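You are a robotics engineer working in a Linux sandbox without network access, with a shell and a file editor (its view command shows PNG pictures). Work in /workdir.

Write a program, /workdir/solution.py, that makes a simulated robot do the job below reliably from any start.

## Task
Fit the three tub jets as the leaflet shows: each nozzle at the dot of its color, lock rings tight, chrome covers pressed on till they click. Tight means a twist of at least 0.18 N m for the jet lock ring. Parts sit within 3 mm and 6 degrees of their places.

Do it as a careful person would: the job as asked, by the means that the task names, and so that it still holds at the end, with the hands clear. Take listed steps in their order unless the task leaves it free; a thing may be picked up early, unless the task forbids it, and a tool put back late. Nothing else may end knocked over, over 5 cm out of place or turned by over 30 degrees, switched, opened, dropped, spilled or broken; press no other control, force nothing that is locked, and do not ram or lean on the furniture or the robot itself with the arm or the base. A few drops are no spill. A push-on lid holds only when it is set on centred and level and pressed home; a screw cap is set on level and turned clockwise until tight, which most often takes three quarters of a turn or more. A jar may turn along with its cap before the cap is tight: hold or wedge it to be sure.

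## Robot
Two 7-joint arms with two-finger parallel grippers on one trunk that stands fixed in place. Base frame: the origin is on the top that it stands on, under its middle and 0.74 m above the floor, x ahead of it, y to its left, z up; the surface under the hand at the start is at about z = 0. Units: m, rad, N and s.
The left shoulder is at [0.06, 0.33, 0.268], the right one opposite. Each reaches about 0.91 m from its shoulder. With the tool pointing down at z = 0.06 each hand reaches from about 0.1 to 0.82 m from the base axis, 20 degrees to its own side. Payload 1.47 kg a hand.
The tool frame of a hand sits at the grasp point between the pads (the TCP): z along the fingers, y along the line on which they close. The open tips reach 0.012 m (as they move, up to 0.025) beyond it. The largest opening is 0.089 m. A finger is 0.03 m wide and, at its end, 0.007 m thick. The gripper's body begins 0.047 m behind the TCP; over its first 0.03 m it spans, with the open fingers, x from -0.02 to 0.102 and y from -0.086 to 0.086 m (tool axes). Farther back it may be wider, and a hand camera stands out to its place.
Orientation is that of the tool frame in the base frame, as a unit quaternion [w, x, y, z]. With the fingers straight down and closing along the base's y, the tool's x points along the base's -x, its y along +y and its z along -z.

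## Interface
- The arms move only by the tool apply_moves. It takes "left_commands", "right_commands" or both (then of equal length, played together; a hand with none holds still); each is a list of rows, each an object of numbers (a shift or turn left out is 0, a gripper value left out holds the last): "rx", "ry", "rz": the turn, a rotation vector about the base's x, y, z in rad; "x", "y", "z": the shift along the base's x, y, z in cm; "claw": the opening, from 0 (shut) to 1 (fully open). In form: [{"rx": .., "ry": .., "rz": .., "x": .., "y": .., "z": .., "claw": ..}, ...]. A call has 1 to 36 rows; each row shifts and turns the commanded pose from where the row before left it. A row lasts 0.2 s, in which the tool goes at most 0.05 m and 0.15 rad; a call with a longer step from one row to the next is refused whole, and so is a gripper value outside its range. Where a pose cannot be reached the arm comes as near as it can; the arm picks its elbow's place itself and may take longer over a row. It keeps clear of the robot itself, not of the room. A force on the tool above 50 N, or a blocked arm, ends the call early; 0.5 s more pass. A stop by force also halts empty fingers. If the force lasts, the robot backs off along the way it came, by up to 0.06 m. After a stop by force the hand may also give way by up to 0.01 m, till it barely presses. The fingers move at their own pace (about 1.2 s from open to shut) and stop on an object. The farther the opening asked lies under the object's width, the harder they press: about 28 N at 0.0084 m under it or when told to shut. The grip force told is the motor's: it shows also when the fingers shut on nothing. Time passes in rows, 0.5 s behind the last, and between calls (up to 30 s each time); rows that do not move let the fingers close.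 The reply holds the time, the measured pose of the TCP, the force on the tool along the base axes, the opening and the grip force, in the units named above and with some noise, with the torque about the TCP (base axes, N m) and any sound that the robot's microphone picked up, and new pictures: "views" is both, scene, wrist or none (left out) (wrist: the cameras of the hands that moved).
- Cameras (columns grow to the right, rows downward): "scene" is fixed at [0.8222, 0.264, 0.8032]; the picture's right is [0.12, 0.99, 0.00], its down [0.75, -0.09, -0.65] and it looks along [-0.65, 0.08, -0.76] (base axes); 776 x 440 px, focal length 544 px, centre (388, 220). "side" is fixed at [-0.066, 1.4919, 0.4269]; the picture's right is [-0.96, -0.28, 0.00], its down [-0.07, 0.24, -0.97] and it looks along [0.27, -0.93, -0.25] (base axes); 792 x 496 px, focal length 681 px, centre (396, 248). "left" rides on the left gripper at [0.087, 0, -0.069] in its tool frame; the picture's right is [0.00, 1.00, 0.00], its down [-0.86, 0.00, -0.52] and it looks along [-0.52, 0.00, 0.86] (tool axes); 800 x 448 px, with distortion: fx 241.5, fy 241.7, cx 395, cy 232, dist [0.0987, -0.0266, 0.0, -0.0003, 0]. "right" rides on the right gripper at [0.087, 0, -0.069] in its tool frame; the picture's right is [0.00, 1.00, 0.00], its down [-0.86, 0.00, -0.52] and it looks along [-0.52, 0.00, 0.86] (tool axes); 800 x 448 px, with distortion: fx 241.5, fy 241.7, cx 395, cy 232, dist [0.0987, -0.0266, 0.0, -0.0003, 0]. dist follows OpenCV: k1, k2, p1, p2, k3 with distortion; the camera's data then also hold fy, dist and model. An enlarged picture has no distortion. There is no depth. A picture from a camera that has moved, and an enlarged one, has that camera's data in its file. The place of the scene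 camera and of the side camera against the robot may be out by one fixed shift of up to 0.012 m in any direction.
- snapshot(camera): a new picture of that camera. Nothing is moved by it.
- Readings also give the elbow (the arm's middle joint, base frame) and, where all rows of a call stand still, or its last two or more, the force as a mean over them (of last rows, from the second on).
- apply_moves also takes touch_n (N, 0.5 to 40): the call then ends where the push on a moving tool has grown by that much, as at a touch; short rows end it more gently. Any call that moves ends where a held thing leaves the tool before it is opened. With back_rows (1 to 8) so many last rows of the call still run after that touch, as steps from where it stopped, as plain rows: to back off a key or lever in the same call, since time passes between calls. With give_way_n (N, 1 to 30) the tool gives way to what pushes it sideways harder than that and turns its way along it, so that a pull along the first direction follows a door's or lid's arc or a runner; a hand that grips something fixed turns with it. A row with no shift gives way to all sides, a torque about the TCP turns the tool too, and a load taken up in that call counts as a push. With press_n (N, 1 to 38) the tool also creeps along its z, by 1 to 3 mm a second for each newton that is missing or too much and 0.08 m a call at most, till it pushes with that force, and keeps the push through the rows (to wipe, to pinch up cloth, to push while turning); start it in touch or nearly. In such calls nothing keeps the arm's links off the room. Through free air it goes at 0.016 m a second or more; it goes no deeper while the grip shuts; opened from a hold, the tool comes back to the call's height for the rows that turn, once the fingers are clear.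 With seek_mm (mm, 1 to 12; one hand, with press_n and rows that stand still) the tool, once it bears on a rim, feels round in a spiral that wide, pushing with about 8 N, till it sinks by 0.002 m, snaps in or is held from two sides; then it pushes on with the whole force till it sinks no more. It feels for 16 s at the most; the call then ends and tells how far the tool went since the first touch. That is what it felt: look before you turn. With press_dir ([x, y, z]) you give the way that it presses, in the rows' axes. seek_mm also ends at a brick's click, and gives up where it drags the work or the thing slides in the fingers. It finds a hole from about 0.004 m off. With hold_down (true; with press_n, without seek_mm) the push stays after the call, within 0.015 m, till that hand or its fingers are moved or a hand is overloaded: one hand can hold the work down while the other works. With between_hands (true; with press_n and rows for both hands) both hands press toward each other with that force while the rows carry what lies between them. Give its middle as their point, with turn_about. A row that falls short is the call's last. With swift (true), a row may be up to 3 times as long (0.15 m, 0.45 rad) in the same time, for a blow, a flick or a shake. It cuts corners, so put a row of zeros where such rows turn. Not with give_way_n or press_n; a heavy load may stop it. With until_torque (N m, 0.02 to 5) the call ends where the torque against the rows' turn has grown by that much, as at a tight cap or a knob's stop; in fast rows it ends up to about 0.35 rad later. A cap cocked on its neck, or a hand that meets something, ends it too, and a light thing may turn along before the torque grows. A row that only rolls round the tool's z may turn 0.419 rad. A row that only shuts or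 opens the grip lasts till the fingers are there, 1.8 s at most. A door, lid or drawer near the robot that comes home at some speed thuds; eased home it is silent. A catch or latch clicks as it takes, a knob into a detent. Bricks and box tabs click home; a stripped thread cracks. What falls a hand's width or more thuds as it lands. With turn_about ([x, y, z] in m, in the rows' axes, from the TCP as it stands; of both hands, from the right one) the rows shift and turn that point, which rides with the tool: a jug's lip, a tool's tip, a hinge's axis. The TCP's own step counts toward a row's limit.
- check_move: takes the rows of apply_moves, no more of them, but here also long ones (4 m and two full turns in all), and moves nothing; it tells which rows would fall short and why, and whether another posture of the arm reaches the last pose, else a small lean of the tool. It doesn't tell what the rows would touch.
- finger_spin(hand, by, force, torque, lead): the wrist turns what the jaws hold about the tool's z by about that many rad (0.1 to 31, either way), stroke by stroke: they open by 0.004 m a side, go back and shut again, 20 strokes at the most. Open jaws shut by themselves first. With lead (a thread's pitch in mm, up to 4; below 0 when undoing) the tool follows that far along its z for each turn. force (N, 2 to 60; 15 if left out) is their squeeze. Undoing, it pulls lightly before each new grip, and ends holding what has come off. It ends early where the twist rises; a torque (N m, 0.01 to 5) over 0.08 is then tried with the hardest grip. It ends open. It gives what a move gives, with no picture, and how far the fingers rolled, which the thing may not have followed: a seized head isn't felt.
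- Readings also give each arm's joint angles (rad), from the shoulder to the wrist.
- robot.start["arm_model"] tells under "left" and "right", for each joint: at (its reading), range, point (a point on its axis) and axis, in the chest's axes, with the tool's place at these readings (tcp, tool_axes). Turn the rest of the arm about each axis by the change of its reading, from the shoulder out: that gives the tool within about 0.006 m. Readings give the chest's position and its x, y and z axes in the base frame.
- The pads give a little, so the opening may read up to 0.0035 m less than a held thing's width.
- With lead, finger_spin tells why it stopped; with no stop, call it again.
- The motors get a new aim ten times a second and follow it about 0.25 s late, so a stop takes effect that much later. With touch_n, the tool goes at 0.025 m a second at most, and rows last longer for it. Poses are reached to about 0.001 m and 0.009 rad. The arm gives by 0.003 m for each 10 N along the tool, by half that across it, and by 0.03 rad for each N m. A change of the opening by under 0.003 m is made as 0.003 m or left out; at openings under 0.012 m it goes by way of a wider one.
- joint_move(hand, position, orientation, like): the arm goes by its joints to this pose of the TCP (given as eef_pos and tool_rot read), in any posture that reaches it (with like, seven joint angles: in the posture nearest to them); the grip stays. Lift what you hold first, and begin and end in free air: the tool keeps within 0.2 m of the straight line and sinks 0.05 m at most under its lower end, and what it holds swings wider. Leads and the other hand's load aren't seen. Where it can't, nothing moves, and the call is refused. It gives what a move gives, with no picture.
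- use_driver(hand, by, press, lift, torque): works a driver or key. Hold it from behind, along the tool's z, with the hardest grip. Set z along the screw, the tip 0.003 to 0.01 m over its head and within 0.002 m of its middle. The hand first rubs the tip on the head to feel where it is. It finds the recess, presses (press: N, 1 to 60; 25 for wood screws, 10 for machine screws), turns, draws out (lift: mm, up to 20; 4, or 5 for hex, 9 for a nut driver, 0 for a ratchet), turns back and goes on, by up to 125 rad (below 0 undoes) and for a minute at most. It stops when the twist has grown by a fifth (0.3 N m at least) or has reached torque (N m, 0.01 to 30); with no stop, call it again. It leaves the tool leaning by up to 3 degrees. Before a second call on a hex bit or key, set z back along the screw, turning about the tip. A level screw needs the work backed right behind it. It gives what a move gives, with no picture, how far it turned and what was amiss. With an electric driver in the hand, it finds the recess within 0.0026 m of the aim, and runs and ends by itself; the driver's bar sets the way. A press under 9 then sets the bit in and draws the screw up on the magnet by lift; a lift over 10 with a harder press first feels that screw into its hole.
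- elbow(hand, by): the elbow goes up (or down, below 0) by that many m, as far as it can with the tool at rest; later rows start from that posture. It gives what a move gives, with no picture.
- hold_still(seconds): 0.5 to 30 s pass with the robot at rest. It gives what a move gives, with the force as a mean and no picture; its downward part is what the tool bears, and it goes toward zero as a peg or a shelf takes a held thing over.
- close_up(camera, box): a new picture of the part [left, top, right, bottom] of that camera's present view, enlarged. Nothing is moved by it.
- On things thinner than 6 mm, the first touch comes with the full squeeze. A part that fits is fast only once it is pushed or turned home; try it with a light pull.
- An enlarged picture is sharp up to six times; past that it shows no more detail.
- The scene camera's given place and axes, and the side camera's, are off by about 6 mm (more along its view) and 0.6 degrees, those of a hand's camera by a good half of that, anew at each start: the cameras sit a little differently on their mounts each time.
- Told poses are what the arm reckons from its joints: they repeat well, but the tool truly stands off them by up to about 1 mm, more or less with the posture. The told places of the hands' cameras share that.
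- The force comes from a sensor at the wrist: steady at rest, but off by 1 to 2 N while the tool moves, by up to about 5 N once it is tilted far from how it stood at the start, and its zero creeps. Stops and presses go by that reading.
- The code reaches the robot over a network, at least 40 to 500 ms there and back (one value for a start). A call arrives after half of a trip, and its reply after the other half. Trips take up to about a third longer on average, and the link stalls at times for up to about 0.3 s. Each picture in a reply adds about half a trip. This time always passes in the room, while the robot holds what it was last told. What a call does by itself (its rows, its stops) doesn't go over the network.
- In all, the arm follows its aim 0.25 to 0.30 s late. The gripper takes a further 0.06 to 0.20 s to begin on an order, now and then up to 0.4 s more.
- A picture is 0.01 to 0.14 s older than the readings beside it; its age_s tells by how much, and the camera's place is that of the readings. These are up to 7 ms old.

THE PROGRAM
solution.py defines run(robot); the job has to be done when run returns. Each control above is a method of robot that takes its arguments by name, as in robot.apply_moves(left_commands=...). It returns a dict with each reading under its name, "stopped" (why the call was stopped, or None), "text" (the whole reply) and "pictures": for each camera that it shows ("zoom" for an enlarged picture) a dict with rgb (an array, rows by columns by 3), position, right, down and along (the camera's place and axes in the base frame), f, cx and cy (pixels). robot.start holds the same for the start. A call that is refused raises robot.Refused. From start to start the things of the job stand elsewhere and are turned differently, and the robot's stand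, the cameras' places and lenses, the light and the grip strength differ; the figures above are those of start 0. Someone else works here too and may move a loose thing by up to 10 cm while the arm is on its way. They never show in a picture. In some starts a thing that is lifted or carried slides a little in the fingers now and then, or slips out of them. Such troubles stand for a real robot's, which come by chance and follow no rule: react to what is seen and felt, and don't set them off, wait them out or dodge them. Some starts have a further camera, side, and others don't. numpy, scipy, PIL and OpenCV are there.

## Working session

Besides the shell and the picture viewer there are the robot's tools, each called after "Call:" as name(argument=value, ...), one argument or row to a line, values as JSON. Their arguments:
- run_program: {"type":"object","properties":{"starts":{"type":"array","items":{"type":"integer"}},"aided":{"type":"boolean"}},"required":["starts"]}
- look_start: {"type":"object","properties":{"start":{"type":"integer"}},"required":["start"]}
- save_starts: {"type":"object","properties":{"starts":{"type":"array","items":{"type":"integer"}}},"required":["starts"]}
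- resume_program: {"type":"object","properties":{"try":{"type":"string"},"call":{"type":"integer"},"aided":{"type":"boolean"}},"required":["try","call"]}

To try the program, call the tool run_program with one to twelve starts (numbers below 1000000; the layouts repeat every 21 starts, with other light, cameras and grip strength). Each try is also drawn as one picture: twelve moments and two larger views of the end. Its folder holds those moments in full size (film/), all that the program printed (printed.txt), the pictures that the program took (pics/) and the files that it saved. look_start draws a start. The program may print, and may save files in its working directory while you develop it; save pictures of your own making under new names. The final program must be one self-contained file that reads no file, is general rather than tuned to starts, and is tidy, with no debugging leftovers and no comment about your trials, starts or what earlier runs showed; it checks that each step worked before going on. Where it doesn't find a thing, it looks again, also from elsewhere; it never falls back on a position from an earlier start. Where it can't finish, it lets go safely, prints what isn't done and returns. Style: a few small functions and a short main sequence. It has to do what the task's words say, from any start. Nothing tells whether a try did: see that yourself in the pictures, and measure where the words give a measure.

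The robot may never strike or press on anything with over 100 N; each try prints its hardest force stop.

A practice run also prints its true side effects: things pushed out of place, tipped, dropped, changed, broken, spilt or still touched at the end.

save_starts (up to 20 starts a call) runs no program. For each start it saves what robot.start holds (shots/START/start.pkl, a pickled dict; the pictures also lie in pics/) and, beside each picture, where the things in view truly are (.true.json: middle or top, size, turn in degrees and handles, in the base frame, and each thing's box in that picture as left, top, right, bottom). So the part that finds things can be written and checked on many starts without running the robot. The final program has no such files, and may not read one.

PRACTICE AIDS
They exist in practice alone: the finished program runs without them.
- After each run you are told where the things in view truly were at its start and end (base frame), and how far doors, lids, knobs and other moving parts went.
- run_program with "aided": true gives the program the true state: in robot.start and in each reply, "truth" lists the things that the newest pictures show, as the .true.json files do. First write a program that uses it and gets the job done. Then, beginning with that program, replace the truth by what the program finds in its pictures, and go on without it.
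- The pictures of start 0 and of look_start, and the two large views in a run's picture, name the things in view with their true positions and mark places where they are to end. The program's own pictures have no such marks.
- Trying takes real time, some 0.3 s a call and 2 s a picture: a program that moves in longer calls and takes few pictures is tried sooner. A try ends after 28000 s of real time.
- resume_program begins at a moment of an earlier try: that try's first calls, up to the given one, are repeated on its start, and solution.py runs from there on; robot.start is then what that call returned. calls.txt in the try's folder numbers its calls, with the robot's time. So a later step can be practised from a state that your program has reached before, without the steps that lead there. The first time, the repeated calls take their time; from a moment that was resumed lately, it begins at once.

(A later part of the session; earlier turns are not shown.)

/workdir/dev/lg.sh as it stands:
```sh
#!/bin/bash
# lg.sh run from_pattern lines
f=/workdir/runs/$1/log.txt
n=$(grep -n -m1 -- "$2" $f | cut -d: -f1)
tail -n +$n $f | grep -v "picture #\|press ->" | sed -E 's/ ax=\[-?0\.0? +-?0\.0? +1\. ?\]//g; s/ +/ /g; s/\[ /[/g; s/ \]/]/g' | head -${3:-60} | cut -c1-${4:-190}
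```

Call:
run_program(
  starts=[21,22,23,24,25,26,27,28,29,30],
)

```text
start 21: the program ran to its end; ended at 930 s after 447 calls; force stops 0; side effects: none; picture: runs/027_start21/film.png
truly, at the start (base frame, m): blue jet nozzle middle [0.22, 0.669, 0.035], turned -157.0 degrees; jet gasket middle [0.213, 0.135, 0.017], turned -90.0 degrees; yellow jet nozzle middle [0.161, 0.568, 0.035], turned 11.0 degrees; jet gasket middle [0.258, 0.05, 0.017], turned -90.0 degrees; grey jet nozzle middle [0.257, 0.575, 0.035], turned 31.0 degrees; jet gasket middle [0.303, 0.135, 0.017], turned -90.0 degrees; jet lock ring middle [0.429, 0.598, 0.015], turned -170.0 degrees; chrome jet cover middle [0.382, 0.286, 0.021], turned 135.0 degrees; jet lock ring middle [0.427, 0.499, 0.015], turned 41.0 degrees; chrome jet cover middle [0.408, 0.16, 0.021], turned -16.0 degrees; jet lock ring middle [0.409, 0.407, 0.015], turned -1.0 degrees; chrome jet cover middle [0.408, 0.04, 0.021], turned -62.0 degrees; tub jets leaflet middle [0.6, 0.35, 0.133], turned -90.0 degrees; tub jets board middle [0.328, 0.35, 0.007], turned -90.0 degrees; jet panel middle [0.253, 0.35, 0.039], turned -90.0 degrees; teal pajama top middle [0.31, -0.228, 0.022], its own corners (two of the hem, then the upper outer ends) [[0.333, -0.279, 0.003], [0.304, -0.224, 0.002], [0.372, -0.196, 0.001], [0.195, -0.272, 0.002]], the middle of its top edge [0.275, -0.183, 0.002], 22% lying open
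truly, at the end (base frame, m): blue jet nozzle middle [0.254, 0.45, 0.067], turned -138.0 degrees; jet gasket middle [0.253, 0.25, 0.06], turned -67.0 degrees; yellow jet nozzle middle [0.253, 0.351, 0.067], turned -7.0 degrees; jet gasket middle [0.254, 0.451, 0.059], turned -1.0 degrees; grey jet nozzle middle [0.253, 0.251, 0.067], turned 1.0 degrees; jet gasket middle [0.253, 0.351, 0.059], turned -39.0 degrees; jet lock ring middle [0.253, 0.451, 0.069], turned -141.0 degrees; chrome jet cover middle [0.253, 0.251, 0.071], turned 168.0 degrees; jet lock ring middle [0.253, 0.351, 0.069], turned 52.0 degrees; chrome jet cover middle [0.253, 0.351, 0.071], turned 66.0 degrees; jet lock ring middle [0.253, 0.251, 0.069], turned 8.0 degrees; chrome jet cover middle [0.254, 0.451, 0.071], turned 109.0 degrees; jet panel middle [0.253, 0.351, 0.039], turned -90.0 degrees; tub jets board middle [0.329, 0.35, 0.007], turned -90.0 degrees; teal pajama top middle [0.31, -0.228, 0.022], its own corners (two of the hem, then the upper outer ends) [[0.333, -0.279, 0.003], [0.304, -0.224, 0.002], [0.372, -0.196, 0.001], [0.195, -0.272, 0.002]], the middle of its top edge [0.275, -0.183, 0.002], 22% lying open; tub jets leaflet middle [0.6, 0.35, 0.133], turned -90.0 degrees

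start 22: the program ran to its end; ended at 1112 s after 471 calls; force stops 0; side effects: none; picture: runs/027_start22/film.png
truly, at the start (base frame, m): blue jet nozzle middle [0.325, 0.674, 0.035], turned 29.0 degrees; jet gasket middle [0.213, 0.135, 0.017], turned -90.0 degrees; yellow jet nozzle middle [0.116, 0.491, 0.028], turned -71.0 degrees; jet gasket middle [0.258, 0.05, 0.017], turned -90.0 degrees; grey jet nozzle middle [0.277, 0.546, 0.035], turned -32.0 degrees; jet gasket middle [0.303, 0.135, 0.017], turned -90.0 degrees; jet lock ring middle [0.433, 0.604, 0.015], turned -178.0 degrees; chrome jet cover middle [0.393, 0.301, 0.021], turned -173.0 degrees; jet lock ring middle [0.361, 0.505, 0.015], turned -132.0 degrees; chrome jet cover middle [0.366, 0.205, 0.021], turned -75.0 degrees; jet lock ring middle [0.403, 0.43, 0.015], turned -90.0 degrees; chrome jet cover middle [0.423, 0.019, 0.021], turned 159.0 degrees; jet panel middle [0.253, 0.35, 0.039], turned -90.0 degrees; tub jets board middle [0.328, 0.35, 0.007], turned -90.0 degrees; tub jets leaflet middle [0.6, 0.35, 0.133], turned -90.0 degrees; teal pajama top middle [0.31, -0.228, 0.022], its own corners (two of the hem, then the upper outer ends) [[0.333, -0.279, 0.003], [0.304, -0.224, 0.002], [0.372, -0.196, 0.001], [0.195, -0.272, 0.002]], the middle of its top edge [0.275, -0.183, 0.002], 22% lying open
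truly, at the end (base frame, m): blue jet nozzle middle [0.254, 0.45, 0.067], turned 56.0 degrees; jet gasket middle [0.254, 0.25, 0.06], turned -65.0 degrees; yellow jet nozzle middle [0.253, 0.35, 0.067], turned -83.0 degrees; jet gasket middle [0.254, 0.451, 0.059], turned -1.0 degrees; grey jet nozzle middle [0.253, 0.25, 0.067], turned -89.0 degrees; jet gasket middle [0.254, 0.351, 0.059], turned -27.0 degrees; jet lock ring middle [0.254, 0.45, 0.069], turned -150.0 degrees; chrome jet cover middle [0.254, 0.35, 0.071], turned -123.0 degrees; jet lock ring middle [0.253, 0.35, 0.069], turned -118.0 degrees; chrome jet cover middle [0.253, 0.25, 0.071], turned -32.0 degrees; jet lock ring middle [0.253, 0.25, 0.069], turned -90.0 degrees; chrome jet cover middle [0.254, 0.451, 0.071], turned -84.0 degrees; jet panel middle [0.253, 0.35, 0.039], turned -90.0 degrees; tub jets board middle [0.329, 0.35, 0.007], turned -90.0 degrees; teal pajama top middle [0.31, -0.228, 0.022], its own corners (two of the hem, then the upper outer ends) [[0.333, -0.279, 0.003], [0.304, -0.224, 0.002], [0.372, -0.196, 0.001], [0.195, -0.272, 0.002]], the middle of its top edge [0.275, -0.183, 0.002], 22% lying open; tub jets leaflet middle [0.6, 0.35, 0.133], turned -90.0 degrees

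start 23: the program ran to its end; ended at 1025 s after 481 calls; force stops 0; side effects: none; picture: runs/027_start23/film.png
truly, at the start (base frame, m): blue jet nozzle middle [0.241, 0.691, 0.035], turned -65.0 degrees; jet gasket middle [0.213, 0.135, 0.017], turned -90.0 degrees; yellow jet nozzle middle [0.218, 0.575, 0.035], turned -90.0 degrees; jet gasket middle [0.258, 0.05, 0.017], turned -90.0 degrees; grey jet nozzle middle [0.27, 0.591, 0.035], turned 108.0 degrees; jet gasket middle [0.303, 0.135, 0.017], turned -90.0 degrees; jet lock ring middle [0.403, 0.6, 0.015], turned -90.0 degrees; chrome jet cover middle [0.403, 0.28, 0.021], turned -90.0 degrees; jet lock ring middle [0.434, 0.511, 0.015], turned -145.0 degrees; chrome jet cover middle [0.403, 0.19, 0.021], turned -90.0 degrees; jet lock ring middle [0.366, 0.411, 0.015], turned -130.0 degrees; chrome jet cover middle [0.375, 0.095, 0.021], turned 84.0 degrees; jet panel middle [0.253, 0.35, 0.039], turned -90.0 degrees; tub jets leaflet middle [0.6, 0.35, 0.133], turned -90.0 degrees; tub jets board middle [0.328, 0.35, 0.007], turned -90.0 degrees; teal pajama top middle [0.31, -0.228, 0.022], its own corners (two of the hem, then the upper outer ends) [[0.333, -0.279, 0.003], [0.304, -0.224, 0.002], [0.372, -0.196, 0.001], [0.195, -0.272, 0.002]], the middle of its top edge [0.275, -0.183, 0.002], 22% lying open
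truly, at the end (base frame, m): blue jet nozzle middle [0.254, 0.45, 0.067], turned -44.0 degrees; jet gasket middle [0.255, 0.451, 0.059], turned -1.0 degrees; yellow jet nozzle middle [0.254, 0.351, 0.067], turned -85.0 degrees; jet gasket middle [0.255, 0.25, 0.059], turned -55.0 degrees; grey jet nozzle middle [0.254, 0.25, 0.067], turned 82.0 degrees; jet gasket middle [0.255, 0.35, 0.059], turned -27.0 degrees; jet lock ring middle [0.254, 0.25, 0.069], turned -115.0 degrees; chrome jet cover middle [0.254, 0.45, 0.071], turned -2.0 degrees; jet lock ring middle [0.254, 0.35, 0.069], turned -126.0 degrees; chrome jet cover middle [0.254, 0.35, 0.071], turned -17.0 degrees; jet lock ring middle [0.254, 0.45, 0.069], turned -66.0 degrees; chrome jet cover middle [0.255, 0.25, 0.071], turned 146.0 degrees; jet panel middle [0.254, 0.35, 0.039], turned -90.0 degrees; tub jets board middle [0.329, 0.35, 0.007], turned -90.0 degrees; teal pajama top middle [0.31, -0.228, 0.022], its own corners (two of the hem, then the upper outer ends) [[0.333, -0.279, 0.003], [0.304, -0.224, 0.002], [0.372, -0.196, 0.001], [0.195, -0.272, 0.002]], the middle of its top edge [0.275, -0.183, 0.002], 22% lying open; tub jets leaflet middle [0.6, 0.35, 0.133], turned -90.0 degrees

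start 24: the program ran to its end; ended at 1061 s after 530 calls; force stops 1, the hardest at 50 N; side effects: none; picture: runs/027_start24/film.png
truly, at the start (base frame, m): blue jet nozzle middle [0.268, 0.575, 0.035], turned -179.0 degrees; jet gasket middle [0.213, 0.035, 0.017], turned -90.0 degrees; yellow jet nozzle middle [0.11, 0.499, 0.014], turned -85.0 degrees; jet gasket middle [0.258, -0.05, 0.017], turned -90.0 degrees; grey jet nozzle middle [0.265, 0.501, 0.035], turned 9.0 degrees; jet gasket middle [0.303, 0.035, 0.017], turned -90.0 degrees; jet lock ring middle [0.443, 0.498, 0.015], turned 42.0 degrees; chrome jet cover middle [0.424, 0.179, 0.021], turned -139.0 degrees; jet lock ring middle [0.403, 0.415, 0.015], turned -90.0 degrees; chrome jet cover middle [0.375, 0.09, 0.021], turned 170.0 degrees; jet lock ring middle [0.374, 0.33, 0.015], turned -111.0 degrees; chrome jet cover middle [0.436, -0.002, 0.021], turned -111.0 degrees; jet panel middle [0.253, 0.25, 0.039], turned -90.0 degrees; tub jets leaflet middle [0.6, 0.25, 0.133], turned -90.0 degrees; tub jets board middle [0.328, 0.25, 0.007], turned -90.0 degrees
truly, at the end (base frame, m): blue jet nozzle middle [0.254, 0.349, 0.067], turned -174.0 degrees; jet gasket middle [0.254, 0.35, 0.059], turned -38.0 degrees; yellow jet nozzle middle [0.253, 0.25, 0.067], turned -111.0 degrees; jet gasket middle [0.254, 0.25, 0.059], turned -56.0 degrees; grey jet nozzle middle [0.253, 0.15, 0.067], turned -24.0 degrees; jet gasket middle [0.254, 0.149, 0.059], turned -88.0 degrees; jet lock ring middle [0.254, 0.25, 0.069], turned 37.0 degrees; chrome jet cover middle [0.254, 0.35, 0.071], turned -68.0 degrees; jet lock ring middle [0.254, 0.15, 0.069], turned -101.0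 degrees; chrome jet cover middle [0.254, 0.15, 0.071], turned -147.0 degrees; jet lock ring middle [0.254, 0.35, 0.069], turned -67.0 degrees; chrome jet cover middle [0.254, 0.25, 0.071], turned -48.0 degrees; jet panel middle [0.254, 0.25, 0.039], turned -90.0 degrees; tub jets board middle [0.329, 0.25, 0.007], turned -90.0 degrees; teal pajama top middle [0.31, -0.328, 0.022], its own corners (two of the hem, then the upper outer ends) [[0.333, -0.379, 0.003], [0.304, -0.324, 0.002], [0.372, -0.296, 0.001], [0.195, -0.372, 0.002]], the middle of its top edge [0.275, -0.283, 0.002], 22% lying open; tub jets leaflet middle [0.6, 0.25, 0.133], turned -90.0 degrees

start 25: the program ran to its end; ended at 1035 s after 468 calls; force stops 0; side effects: none; picture: runs/027_start25/film.png
truly, at the start (base frame, m): blue jet nozzle middle [0.317, 0.634, 0.035], turned -142.0 degrees; jet gasket middle [0.213, 0.135, 0.017], turned -90.0 degrees; yellow jet nozzle middle [0.226, 0.596, 0.035], turned -45.0 degrees; jet gasket middle [0.258, 0.05, 0.017], turned -90.0 degrees; grey jet nozzle middle [0.307, 0.58, 0.035], turned 31.0 degrees; jet gasket middle [0.303, 0.135, 0.017], turned -90.0 degrees; jet lock ring middle [0.403, 0.6, 0.015], turned -90.0 degrees; chrome jet cover middle [0.375, 0.293, 0.021], turned 8.0 degrees; jet lock ring middle [0.412, 0.516, 0.015], turned -90.0 degrees; chrome jet cover middle [0.431, 0.133, 0.021], turned -157.0 degrees; jet lock ring middle [0.403, 0.43, 0.015], turned -90.0 degrees; chrome jet cover middle [0.41, 0.042, 0.021], turned -21.0 degrees; teal pajama top middle [0.31, -0.228, 0.022], its own corners (two of the hem, then the upper outer ends) [[0.333, -0.279, 0.003], [0.304, -0.224, 0.002],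 [0.372, -0.196, 0.001], [0.195, -0.272, 0.002]], the middle of its top edge [0.275, -0.183, 0.002], 22% lying open; jet panel middle [0.253, 0.35, 0.039], turned -90.0 degrees; tub jets leaflet middle [0.6, 0.35, 0.133], turned -90.0 degrees; tub jets board middle [0.328, 0.35, 0.007], turned -90.0 degrees
truly, at the end (base frame, m): blue jet nozzle middle [0.253, 0.45, 0.067], turned -114.0 degrees; jet gasket middle [0.254, 0.25, 0.059], turned -66.0 degrees; yellow jet nozzle middle [0.254, 0.35, 0.067], turned -53.0 degrees; jet gasket middle [0.254, 0.351, 0.059], turned -27.0 degrees; grey jet nozzle middle [0.254, 0.25, 0.067], turned 3.0 degrees; jet gasket middle [0.254, 0.451, 0.059], turned -1.0 degrees; jet lock ring middle [0.254, 0.35, 0.069], turned -86.0 degrees; chrome jet cover middle [0.254, 0.25, 0.071], turned 42.0 degrees; jet lock ring middle [0.253, 0.45, 0.069], turned -51.0 degrees; chrome jet cover middle [0.254, 0.451, 0.071], turned -50.0 degrees; jet lock ring middle [0.254, 0.25, 0.07], turned -86.0 degrees; chrome jet cover middle [0.254, 0.35, 0.071], turned 129.0 degrees; jet panel middle [0.254, 0.35, 0.039], turned -90.0 degrees; tub jets board middle [0.329, 0.35, 0.007], turned -90.0 degrees; teal pajama top middle [0.31, -0.228, 0.022], its own corners (two of the hem, then the upper outer ends) [[0.333, -0.279, 0.003], [0.304, -0.224, 0.002], [0.372, -0.196, 0.001], [0.195, -0.272, 0.002]], the middle of its top edge [0.275, -0.183, 0.002], 22% lying open; tub jets leaflet middle [0.6, 0.35, 0.133], turned -90.0 degrees

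start 26: the program ran to its end; ended at 1260 s after 525 calls; force stops 0; side effects: none; picture: runs/027_start26/film.png
truly, at the start (base frame, m): blue jet nozzle middle [0.236, 0.649, 0.035], turned -67.0 degrees; jet gasket middle [0.213, 0.135, 0.017], turned -90.0 degrees; yellow jet nozzle middle [0.164, 0.572, 0.035], turned -150.0 degrees; jet gasket middle [0.258, 0.05, 0.017], turned -90.0 degrees; grey jet nozzle middle [0.259, 0.581, 0.035], turned -176.0 degrees; jet gasket middle [0.303, 0.135, 0.017], turned -90.0 degrees; jet lock ring middle [0.403, 0.6, 0.015], turned -90.0 degrees; chrome jet cover middle [0.435, 0.303, 0.021], turned 44.0 degrees; jet lock ring middle [0.434, 0.529, 0.015], turned -137.0 degrees; chrome jet cover middle [0.371, 0.196, 0.021], turned -175.0 degrees; jet lock ring middle [0.418, 0.398, 0.015], turned -91.0 degrees; chrome jet cover middle [0.417, 0.079, 0.021], turned -155.0 degrees; tub jets leaflet middle [0.601, 0.352, 0.133], turned -90.0 degrees; jet panel middle [0.253, 0.35, 0.039], turned -90.0 degrees; tub jets board middle [0.328, 0.35, 0.007], turned -90.0 degrees; teal pajama top middle [0.31, -0.228, 0.022], its own corners (two of the hem, then the upper outer ends) [[0.333, -0.279, 0.003], [0.304, -0.224, 0.002], [0.372, -0.196, 0.001], [0.195, -0.272, 0.002]], the middle of its top edge [0.275, -0.183, 0.002], 22% lying open
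truly, at the end (base frame, m): blue jet nozzle middle [0.252, 0.45, 0.067], turned -49.0 degrees; jet gasket middle [0.255, 0.25, 0.06], turned -55.0 degrees; yellow jet nozzle middle [0.254, 0.35, 0.067], turned -167.0 degrees; jet gasket middle [0.253, 0.451, 0.059], turned 0.0 degrees; grey jet nozzle middle [0.255, 0.25, 0.067], turned 159.0 degrees; jet gasket middle [0.254, 0.35, 0.06], turned -27.0 degrees; jet lock ring middle [0.253, 0.45, 0.069], turned -103.0 degrees; chrome jet cover middle [0.254, 0.35, 0.071], turned 144.0 degrees; jet lock ring middle [0.254, 0.35, 0.069], turned -150.0 degrees; chrome jet cover middle [0.254, 0.25, 0.071], turned -132.0 degrees; jet lock ring middle [0.254, 0.25, 0.069], turned -98.0 degrees; chrome jet cover middle [0.253, 0.45, 0.071], turned -36.0 degrees; jet panel middle [0.254, 0.35, 0.039], turned -89.0 degrees; tub jets board middle [0.329, 0.35, 0.007], turned -90.0 degrees; teal pajama top middle [0.31, -0.228, 0.022], its own corners (two of the hem, then the upper outer ends) [[0.333, -0.279, 0.003], [0.304, -0.224, 0.002], [0.372, -0.196, 0.001], [0.195, -0.272, 0.002]], the middle of its top edge [0.275, -0.183, 0.002], 22% lying open; tub jets leaflet middle [0.601, 0.352, 0.133], turned -90.0 degrees

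start 27: the program ran to its end; ended at 1034 s after 476 calls; force stops 0; side effects: none; picture: runs/027_start27/film.png
truly, at the start (base frame, m): blue jet nozzle middle [0.195, 0.656, 0.035], turned 29.0 degrees; jet gasket middle [0.213, 0.135, 0.017], turned -90.0 degrees; yellow jet nozzle middle [0.108, 0.438, 0.028], turned 43.0 degrees; jet gasket middle [0.258, 0.05, 0.017], turned -90.0 degrees; grey jet nozzle middle [0.196, 0.564, 0.035], turned -50.0 degrees; jet gasket middle [0.303, 0.135, 0.017], turned -90.0 degrees; jet lock ring middle [0.403, 0.6, 0.015], turned -90.0 degrees; chrome jet cover middle [0.403, 0.28, 0.021], turned -90.0 degrees; jet lock ring middle [0.368, 0.53, 0.015], turned 172.0 degrees; chrome jet cover middle [0.403, 0.19, 0.021], turned -90.0 degrees; jet lock ring middle [0.361, 0.404, 0.015], turned 3.0 degrees; chrome jet cover middle [0.378, 0.075, 0.021], turned -137.0 degrees; jet panel middle [0.253, 0.35, 0.039], turned -90.0 degrees; tub jets board middle [0.328, 0.35, 0.007], turned -90.0 degrees; tub jets leaflet middle [0.6, 0.35, 0.133], turned -90.0 degrees; teal pajama top middle [0.31, -0.228, 0.022], its own corners (two of the hem, then the upper outer ends) [[0.333, -0.279, 0.003], [0.304, -0.224, 0.002], [0.372, -0.196, 0.001], [0.195, -0.272, 0.002]], the middle of its top edge [0.275, -0.183, 0.002], 22% lying open
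truly, at the end (base frame, m): blue jet nozzle middle [0.253, 0.45, 0.067], turned 35.0 degrees; jet gasket middle [0.253, 0.249, 0.059], turned -56.0 degrees; yellow jet nozzle middle [0.253, 0.349, 0.067], turned 27.0 degrees; jet gasket middle [0.254, 0.45, 0.059], turned -1.0 degrees; grey jet nozzle middle [0.253, 0.25, 0.067], turned -88.0 degrees; jet gasket middle [0.254, 0.35, 0.059], turned -28.0 degrees; jet lock ring middle [0.253, 0.45, 0.069], turned -62.0 degrees; chrome jet cover middle [0.253, 0.25, 0.071], turned -57.0 degrees; jet lock ring middle [0.253, 0.35, 0.069], turned -176.0 degrees; chrome jet cover middle [0.253, 0.35, 0.071], turned -24.0 degrees; jet lock ring middle [0.253, 0.25, 0.069], turned 9.0 degrees; chrome jet cover middle [0.253, 0.45, 0.071], turned -20.0 degrees; jet panel middle [0.253, 0.35, 0.039], turned -90.0 degrees; tub jets board middle [0.329, 0.35, 0.007], turned -90.0 degrees; teal pajama top middle [0.31, -0.228, 0.022], its own corners (two of the hem, then the upper outer ends) [[0.333, -0.279, 0.003], [0.304, -0.224, 0.002], [0.372, -0.196, 0.001], [0.195, -0.272, 0.002]], the middle of its top edge [0.275, -0.183, 0.002], 22% lying open; tub jets leaflet middle [0.6, 0.35, 0.133], turned -90.0 degrees

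start 28: the program ran to its end; ended at 1214 s after 564 calls; force stops 0; side effects: none; picture: runs/027_start28/film.png
truly, at the start (base frame, m): blue jet nozzle middle [0.265, 0.509, 0.035], turned -124.0 degrees; jet gasket middle [0.213, 0.035, 0.017], turned -90.0 degrees; yellow jet nozzle middle [0.162, 0.489, 0.035], turned -63.0 degrees; jet gasket middle [0.258, -0.05, 0.017], turned -90.0 degrees; grey jet nozzle middle [0.211, 0.467, 0.035], turned -109.0 degrees; jet gasket middle [0.303, 0.035, 0.017], turned -90.0 degrees; jet lock ring middle [0.377, 0.488, 0.015], turned -156.0 degrees; chrome jet cover middle [0.376, 0.196, 0.021], turned -10.0 degrees; jet lock ring middle [0.437, 0.411, 0.015], turned -94.0 degrees; chrome jet cover middle [0.383, 0.093, 0.021], turned -73.0 degrees; jet lock ring middle [0.384, 0.319, 0.015], turned -47.0 degrees; chrome jet cover middle [0.444, -0.059, 0.021], turned 70.0 degrees; tub jets leaflet middle [0.6, 0.25, 0.133], turned -90.0 degrees; jet panel middle [0.253, 0.25, 0.039], turned -90.0 degrees; tub jets board middle [0.328, 0.25, 0.007], turned -90.0 degrees
truly, at the end (base frame, m): blue jet nozzle middle [0.251, 0.351, 0.067], turned -112.0 degrees; jet gasket middle [0.252, 0.351, 0.059], turned 129.0 degrees; yellow jet nozzle middle [0.25, 0.252, 0.067], turned -50.0 degrees; jet gasket middle [0.247, 0.151, 0.059], turned -77.0 degrees; grey jet nozzle middle [0.247, 0.151, 0.067], turned -148.0 degrees; jet gasket middle [0.25, 0.251, 0.06], turned -58.0 degrees; jet lock ring middle [0.247, 0.151, 0.069], turned 169.0 degrees; chrome jet cover middle [0.251, 0.351, 0.071], turned 62.0 degrees; jet lock ring middle [0.249, 0.251, 0.069], turned -116.0 degrees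; chrome jet cover middle [0.249, 0.251, 0.071], turned -35.0 degrees; jet lock ring middle [0.251, 0.351, 0.069], turned 1.0 degrees; chrome jet cover middle [0.444, -0.059, 0.021], turned 70.0 degrees; jet panel middle [0.249, 0.251, 0.039], turned -91.0 degrees; teal pajama top middle [0.31, -0.328, 0.022], its own corners (two of the hem, then the upper outer ends) [[0.333, -0.379, 0.003], [0.304, -0.324, 0.002], [0.372, -0.296, 0.001], [0.195, -0.372, 0.002]], the middle of its top edge [0.275, -0.283, 0.002], 22% lying open; tub jets board middle [0.329, 0.25, 0.007], turned -90.0 degrees; folded pajama top middle [0.577, -0.364, 0.031], turned 1.0 degrees
The grey jet is not done, from its cover on.

start 29: the program ran to its end; ended at 709 s after 395 calls; force stops 0; side effects: none; picture: runs/027_start29/film.png
truly, at the start (base frame, m): blue jet nozzle middle [0.307, 0.684, 0.035], turned 100.0 degrees; jet gasket middle [0.213, 0.135, 0.017], turned -90.0 degrees; yellow jet nozzle middle [0.163, 0.539, 0.035], turned 91.0 degrees; jet gasket middle [0.258, 0.05, 0.017], turned -90.0 degrees; grey jet nozzle middle [0.222, 0.581, 0.035], turned 129.0 degrees; jet gasket middle [0.303, 0.135, 0.017], turned -90.0 degrees; jet lock ring middle [0.437, 0.602, 0.015], turned 68.0 degrees; chrome jet cover middle [0.403, 0.28, 0.021], turned -90.0 degrees; jet lock ring middle [0.376, 0.523, 0.015], turned 127.0 degrees; chrome jet cover middle [0.425, 0.196, 0.021], turned -104.0 degrees; jet lock ring middle [0.403, 0.43, 0.015], turned -90.0 degrees; chrome jet cover middle [0.422, 0.045, 0.021], turned 31.0 degrees; teal pajama top middle [0.31, -0.228, 0.022], its own corners (two of the hem, then the upper outer ends) [[0.333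, -0.279, 0.003], [0.304, -0.224, 0.002], [0.372, -0.196, 0.001], [0.195, -0.272, 0.002]], the middle of its top edge [0.275, -0.183, 0.002], 22% lying open; jet panel middle [0.253, 0.35, 0.039], turned -90.0 degrees; tub jets board middle [0.328, 0.35, 0.007], turned -90.0 degrees; tub jets leaflet middle [0.6, 0.35, 0.133], turned -90.0 degrees
truly, at the end (base frame, m): blue jet nozzle middle [0.254, 0.451, 0.067], turned 117.0 degrees; jet gasket middle [0.23, 0.417, 0.06], turned 0.0 degrees; yellow jet nozzle middle [0.254, 0.35, 0.067], turned 81.0 degrees; jet gasket middle [0.255, 0.351, 0.06], turned -27.0 degrees; grey jet nozzle middle [0.254, 0.251, 0.067], turned 92.0 degrees; jet gasket middle [0.255, 0.451, 0.063], turned 2.0 degrees; jet lock ring middle [0.437, 0.602, 0.015], turned 68.0 degrees; chrome jet cover middle [0.254, 0.351, 0.071], turned -18.0 degrees; jet lock ring middle [0.376, 0.523, 0.015], turned 127.0 degrees; chrome jet cover middle [0.425, 0.196, 0.021], turned -104.0 degrees; jet lock ring middle [0.254, 0.351, 0.069], turned -58.0 degrees; chrome jet cover middle [0.422, 0.045, 0.021], turned 31.0 degrees; jet panel middle [0.254, 0.351, 0.039], turned -90.0 degrees; tub jets board middle [0.329, 0.35, 0.007], turned -90.0 degrees; teal pajama top middle [0.31, -0.228, 0.022], its own corners (two of the hem, then the upper outer ends) [[0.333, -0.279, 0.003], [0.304, -0.224, 0.002], [0.372, -0.196, 0.001], [0.195, -0.272, 0.002]], the middle of its top edge [0.275, -0.183, 0.002], 22% lying open; tub jets leaflet middle [0.6, 0.35, 0.133], turned -90.0 degrees
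The blue jet is not done, from its gasket on.
The grey jet is not done, from its gasket on.

start 30: the program ran to its end; ended at 1012 s after 486 calls; force stops 1, the hardest at 50 N; side effects: none; picture: runs/027_start30/film.png
truly, at the start (base frame, m): blue jet nozzle middle [0.181, 0.778, 0.028], turned -10.0 degrees; jet gasket middle [0.213, 0.135, 0.017], turned -90.0 degrees; yellow jet nozzle middle [0.235, 0.56, 0.035], turned 1.0 degrees; jet gasket middle [0.258, 0.05, 0.017], turned -90.0 degrees; grey jet nozzle middle [0.33, 0.559, 0.035], turned 42.0 degrees; jet gasket middle [0.303, 0.135, 0.017], turned -90.0 degrees; jet lock ring middle [0.403, 0.6, 0.015], turned -90.0 degrees; chrome jet cover middle [0.403, 0.28, 0.021], turned -90.0 degrees; jet lock ring middle [0.397, 0.525, 0.015], turned 56.0 degrees; chrome jet cover middle [0.405, 0.211, 0.021], turned 0.0 degrees; jet lock ring middle [0.419, 0.447, 0.015], turned 5.0 degrees; chrome jet cover middle [0.374, 0.11, 0.021], turned 5.0 degrees; teal pajama top middle [0.31, -0.228, 0.022], its own corners (two of the hem, then the upper outer ends) [[0.333, -0.279, 0.003], [0.304, -0.224, 0.002], [0.372, -0.196, 0.001], [0.195, -0.272, 0.002]], the middle of its top edge [0.275, -0.183, 0.002], 22% lying open; jet panel middle [0.253, 0.35, 0.039], turned -90.0 degrees; tub jets board middle [0.328, 0.35, 0.007], turned -90.0 degrees; tub jets leaflet middle [0.6, 0.35, 0.133], turned -90.0 degrees
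truly, at the end (base frame, m): blue jet nozzle middle [0.255, 0.45, 0.067], turned -3.0 degrees; jet gasket middle [0.255, 0.25, 0.06], turned -67.0 degrees; yellow jet nozzle middle [0.254, 0.35, 0.067], turned 7.0 degrees; jet gasket middle [0.255, 0.451, 0.06], turned 0.0 degrees; grey jet nozzle middle [0.254, 0.25, 0.067], turned 26.0 degrees; jet gasket middle [0.255, 0.35, 0.06], turned -38.0 degrees; jet lock ring middle [0.445, 0.668, 0.015], turned -92.0 degrees; chrome jet cover middle [0.254, 0.25, 0.071], turned -6.0 degrees; jet lock ring middle [0.254, 0.35, 0.069], turned 61.0 degrees; chrome jet cover middle [0.254, 0.35, 0.071], turned 71.0 degrees; jet lock ring middle [0.254, 0.25, 0.069], turned 4.0 degrees; chrome jet cover middle [0.374, 0.11, 0.021], turned 5.0 degrees; jet panel middle [0.254, 0.35, 0.039], turned -90.0 degrees; tub jets board middle [0.329, 0.35, 0.007], turned -90.0 degrees; teal pajama top middle [0.31, -0.228, 0.022], its own corners (two of the hem, then the upper outer ends) [[0.333, -0.279, 0.003], [0.304, -0.224, 0.002], [0.372, -0.196, 0.001], [0.195, -0.272, 0.002]], the middle of its top edge [0.275, -0.183, 0.002], 22% lying open; tub jets leaflet middle [0.6, 0.35, 0.133], turned -90.0 degrees
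The blue jet is not done, from its lock ring on.
```

```bash
cd /workdir && python3 dev/sum.py 027
```

```text
027_start21 930.0s | grey nozzle@30: MOVEFAILx1 | yellow nozzle@54: easex2 | grey gasket@106: LEFTx1 MOVEFAILx1 | yellow gasket@148: LEFTx2 MOVEFAILx2 | blue gasket@190: LEFTx2 MOVEFAILx2 | grey ring@232: LEFTx1 MOVEFAILx1 | yellow ring@268: takex2 | blue ring@315: MOVEFAILx1 | grey cover@351: LEFTx1 MOVEFAILx1 | yellow cover@383: LEFTx1 MOVEFAILx1 | blue cover@415: LEFTx1 MOVEFAILx1
027_start22 1111.9s | grey gasket@103: NOSETx1 centrex1 LEFTx1 MOVEFAILx1 | yellow gasket@154: LEFTx4 MOVEFAILx4 easex5 centrex1 | blue gasket@224: LEFTx2 MOVEFAILx2 | grey ring@266: LEFTx1 MOVEFAILx1 | grey cover@374: LEFTx1 MOVEFAILx1 | yellow cover@406: LEFTx1 MOVEFAILx1 | blue cover@438: LEFTx1 MOVEFAILx1
027_start23 1024.6s | blue nozzle@29: easex2 | yellow nozzle@55: easex2 | blue gasket@107: LEFTx1 MOVEFAILx1 | yellow gasket@149: LEFTx4 MOVEFAILx4 easex5 centrex1 | grey gasket@219: LEFTx2 MOVEFAILx2 | blue ring@261: LEFTx1 MOVEFAILx1 | yellow ring@297: takex2 | blue cover@376: LEFTx1 MOVEFAILx1 | yellow cover@408: easex3 LEFTx2 popx1 MOVEFAILx2 | grey cover@447: LEFTx1 MOVEFAILx1
027_start24 1060.9s | blue nozzle@29: easex2 | yellow nozzle@80: stand_upx2 takex3 put_downx2 | blue gasket@143: LEFTx1 MOVEFAILx1 | grey gasket@185: LEFTx3 MOVEFAILx4 easex5 centrex1 | yellow gasket@255: LEFTx4 MOVEFAILx4 easex5 centrex1 | blue ring@325: LEFTx1 MOVEFAILx1 | blue cover@433: LEFTx1 MOVEFAILx1 | grey cover@465: LEFTx1 MOVEFAILx1 | yellow cover@497: LEFTx1 MOVEFAILx1
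027_start25 1035.3s | grey nozzle@29: easex2 | blue nozzle@55: easex2 | yellow nozzle@82: easex2 | grey gasket@109: easex5 LEFTx3 MOVEFAILx3 centrex1 | blue gasket@179: LEFTx1 MOVEFAILx2 | yellow gasket@221: LEFTx2 MOVEFAILx2 | grey ring@263: LEFTx1 MOVEFAILx1 | grey cover@371: MOVEFAILx1 | blue cover@403: MOVEFAILx1 | yellow cover@435: LEFTx1 MOVEFAILx1
027_start26 1260.1s | grey nozzle@29: easex2 | yellow nozzle@55: easex2 | blue nozzle@82: easex2 | grey gasket@109: easex5 LEFTx3 MOVEFAILx3 centrex1 | yellow gasket@179: LEFTx5 MOVEFAILx4 easex5 centrex1 | blue gasket@249: LEFTx5 MOVEFAILx4 easex5 centrex1 | grey ring@319: LEFTx1 MOVEFAILx1 | grey cover@428: LEFTx1 MOVEFAILx1 | yellow cover@460: MOVEFAILx1 | blue cover@492: LEFTx1 MOVEFAILx1
027_start27 1034.0s | grey nozzle@29: easex2 | yellow nozzle@55: easex2 | blue nozzle@82: easex2 | grey gasket@110: LEFTx1 MOVEFAILx1 | yellow gasket@152: LEFTx4 MOVEFAILx4 easex5 centrex1 | blue gasket@222: LEFTx2 MOVEFAILx2 | grey ring@264: LEFTx1 MOVEFAILx1 | yellow ring@300: easex3 | blue ring@340: easex2 | grey cover@378: MOVEFAILx1 | yellow cover@410: LEFTx1 MOVEFAILx1 | blue cover@443: LEFTx1 MOVEFAILx1
027_start28 1213.7s | blue nozzle@30: easex2 | blue gasket@106: takex2 easex5 LEFTx3 MOVEFAILx3 centrex1 | yellow gasket@187: LEFTx2 MOVEFAILx2 | grey gasket@229: LEFTx4 MOVEFAILx4 easex5 centrex1 | blue ring@299: LEFTx1 MOVEFAILx1 | grey ring@371: easex4 | blue cover@419: MOVEFAILx1 | yellow cover@451: LEFTx1 MOVEFAILx1 | grey cover@483: stand_upx8 takex8 FAILEDx1
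027_start29 709.3s | yellow nozzle@53: easex2 | blue gasket@106: takex2 set_onx2 NOSETx1 easex9 LEFTx5 MOVEFAILx7 centrex3 FAILEDx1 | yellow gasket@252: LEFTx2 MOVEFAILx2 | grey gasket@294: LEFTx1 MOVEFAILx1 FAILEDx1 | yellow cover@362: MOVEFAILx1
027_start30 1011.5s | grey gasket@103: MOVEFAILx1 | yellow gasket@145: MOVEFAILx1 | blue gasket@187: LEFTx4 MOVEFAILx4 easex5 centrex1 | grey ring@257: LEFTx1 MOVEFAILx1 | blue ring@329: takex8 stand_upx7 FAILEDx1 | grey cover@421: MOVEFAILx1 | yellow cover@453: LEFTx1 MOVEFAILx1
```

```bash
cd /workdir && dev/lg.sh 027_start21 "mount yellow gasket" 36 230; dev/lg.sh 027_start21 "mount grey lock" 30 230 | tail -12
```

```text
148 [243.3] mount yellow gasket
149 [244.3] apply p=[253. 250. 139.1] w=0.0395 ff=0.0 F=[0.3, 0.0, 0.4] Tz=-0.01 row 2: the held thing left the tool 
149 [244.3] MOVE [255.3 249.6 190.] -> False
151 [246.0] scan 0.4s <cover [381.7 285.8 6.8] s=0.54> <gasket [258.8 50.1 15.] s=0.61 bar=0.00> <gasket [303.5 134.5 15.2] s=0.62 bar=0.02>
152 [246.0] best_grip -> (0.0213, 0)
152 [246.0] take <gasket [303.5 134.5 15.2] s=0.62 bar=0.02> 0.0213 0
155 [250.1] fit <gasket [303.2 134.9 13.8] s=0.69 bar=0.02> moved [-0.3 0.4 -1.4]
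157 [253.6] apply 5 p=[302.7 134.6 33.9] w=0.0583 ff=0.2 F=[0.2, 0.1, 0.6] Tz=0.0 
158 [255.1] apply p=[302.8 134.5 34.4] w=0.0344 ff=2.1 F=[0.2, 0.0, 2.1] Tz=-0.02 
159 [256.3] take -> <gasket [303.2 134.9 13.8] s=0.69 bar=0.01>
159 [256.3] set_on yellow <gasket [303.2 134.9 13.8] s=0.69 bar=0.01> 0
163 [260.8] fit <stem [252.9 350. 69.5] s=0.55> moved [0.1 -0.1 0.]
163 [260.8] fit <stem [225.9 369.2 69.5] s=0.12> moved [0.1 0.1 0.]
163 [260.8] fit <stem [226.2 361. 69.5] s=0.12> moved [0.3 -0.1 0.]
165 [264.8] apply 3 p=[253.3 350.5 104.8] w=0.0471 ff=28.1 F=[0.2, 0.1, 0.4] Tz=0.0 
166 [265.7] apply p=[253.3 350.5 104.9] w=0.0481 ff=27.9 F=[0.2, 0.2, 0.4] Tz=0.0 
167 [265.7] fit <gasket [253.4 350.7 85.8] s=0.64> moved [0.1 0.2 0.8]
167 [265.7] in_hand -> [0.1 0.2 -19.1]
169 [269.3] apply 3 p=[253.6 349.4 86.9] w=0.0481 ff=27.9 F=[1.7, 0.2, 0.5] Tz=0.0 row 8: touch 
170 [271.8] apply ease p=[253.8 349.6 86.4] w=0.0481 ff=28.0 F=[0.7, -2.2, 4.0] Tz=-0.01 
170 [271.8] set_on -> True
177 [281.3] apply 4 p=[252.7 350.3 96.3] w=0.0401 ff=0.0 F=[-0.4, -0.1, 1.3] Tz=-0.01 row 7: touch 
177 [281.3] press (gasket) -> 0.0106
182 [287.5] apply 4 p=[253.1 349.8 95.9] w=0.0401 ff=0.0 F=[0.2, 0.1, 0.6] Tz=-0.01 row 7: touch 
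183 [290.0] apply ease p=[254.1 349.5 85.9] w=0.0412 ff=4.1 F=[-8.5, -5.2, 18.7] Tz=0.03 
183 [290.0] press (gasket, 20, 0.8000) -> 0.0002
184 [291.0] apply p=[252.5 350.2 122.9] w=0.0395 ff=0.1 F=[0.3, 0.3, 0.6] Tz=-0.01 row 2: the held thing left the tool 
184 [291.0] MOVE [254.1 349.5 135.] -> False
189 [300.4] apply 4 p=[252.7 350.2 86.] w=0.0395 ff=0.1 F=[-0.1, 0.1, 1.2] Tz=0.01 row 12: touch 
190 [302.9] apply ease p=[253.6 351.3 85.8] w=0.0416 ff=4.7 F=[-7.8, -0.8, 19.6] Tz=-0.06 
190 [302.9] press (gasket, 20, -0.8000) -> 0.0001
190 [302.9] mount -> True
190 [302.9] mount blue gasket
191 [303.9] apply p=[252.9 349.7 149.4] w=0.0395 ff=0.1 F=[0.1, 0.1, 0.7] Tz=-0.02 row 3: the held thing left the tool 
191 [303.9] MOVE [253.6 351.3 190.] -> False
193 [306.9] scan 0.4s <gasket [258.3 49.7 14.1] s=0.63 bar=-0.00>
250 [392.0] set_on -> True
257 [402.0] apply 4 p=[253.6 250. 108.4] w=0.0239 ff=0.5 F=[-0.2, 0.2, 1.4] Tz=0.0 row 9: touch 
257 [402.0] press (lock ring) -> 0.0074
262 [409.0] apply 5 p=[253.8 250.5 96.7] w=0.058 ff=0.0 F=[0.1, 0.2, 0.5] Tz=0.0 
263 [484.4] finge p=[253. 249.9 90.8] w=0.0709 ff=0.1 F=[0.3, 0.2, 0.5] Tz=-0.01 the twist at the wrist rose to the torque asked for {'fingers rolled': 18.745, 'strokes': 8}
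268 [495.8] apply 4 p=[253.1 249.8 102.4] w=0.0239 ff=0.0 F=[0.6, 0.4, 0.7] Tz=-0.01 row 12: touch 
268 [495.8] press (lock ring) -> 0.0014
268 [495.8] mount -> True
268 [495.8] mount yellow lock ring
271 [500.3] scan 1.3s <lock ring [427.1 499.3 8.5] s=0.81> <lock ring [429.1 597.7 8.9] s=0.73>
272 [500.3] best_grip -> (0.3491, 0)
272 [500.3] take <lock ring [427.1 499.3 8.5] s=0.81> 0.3491 0
```

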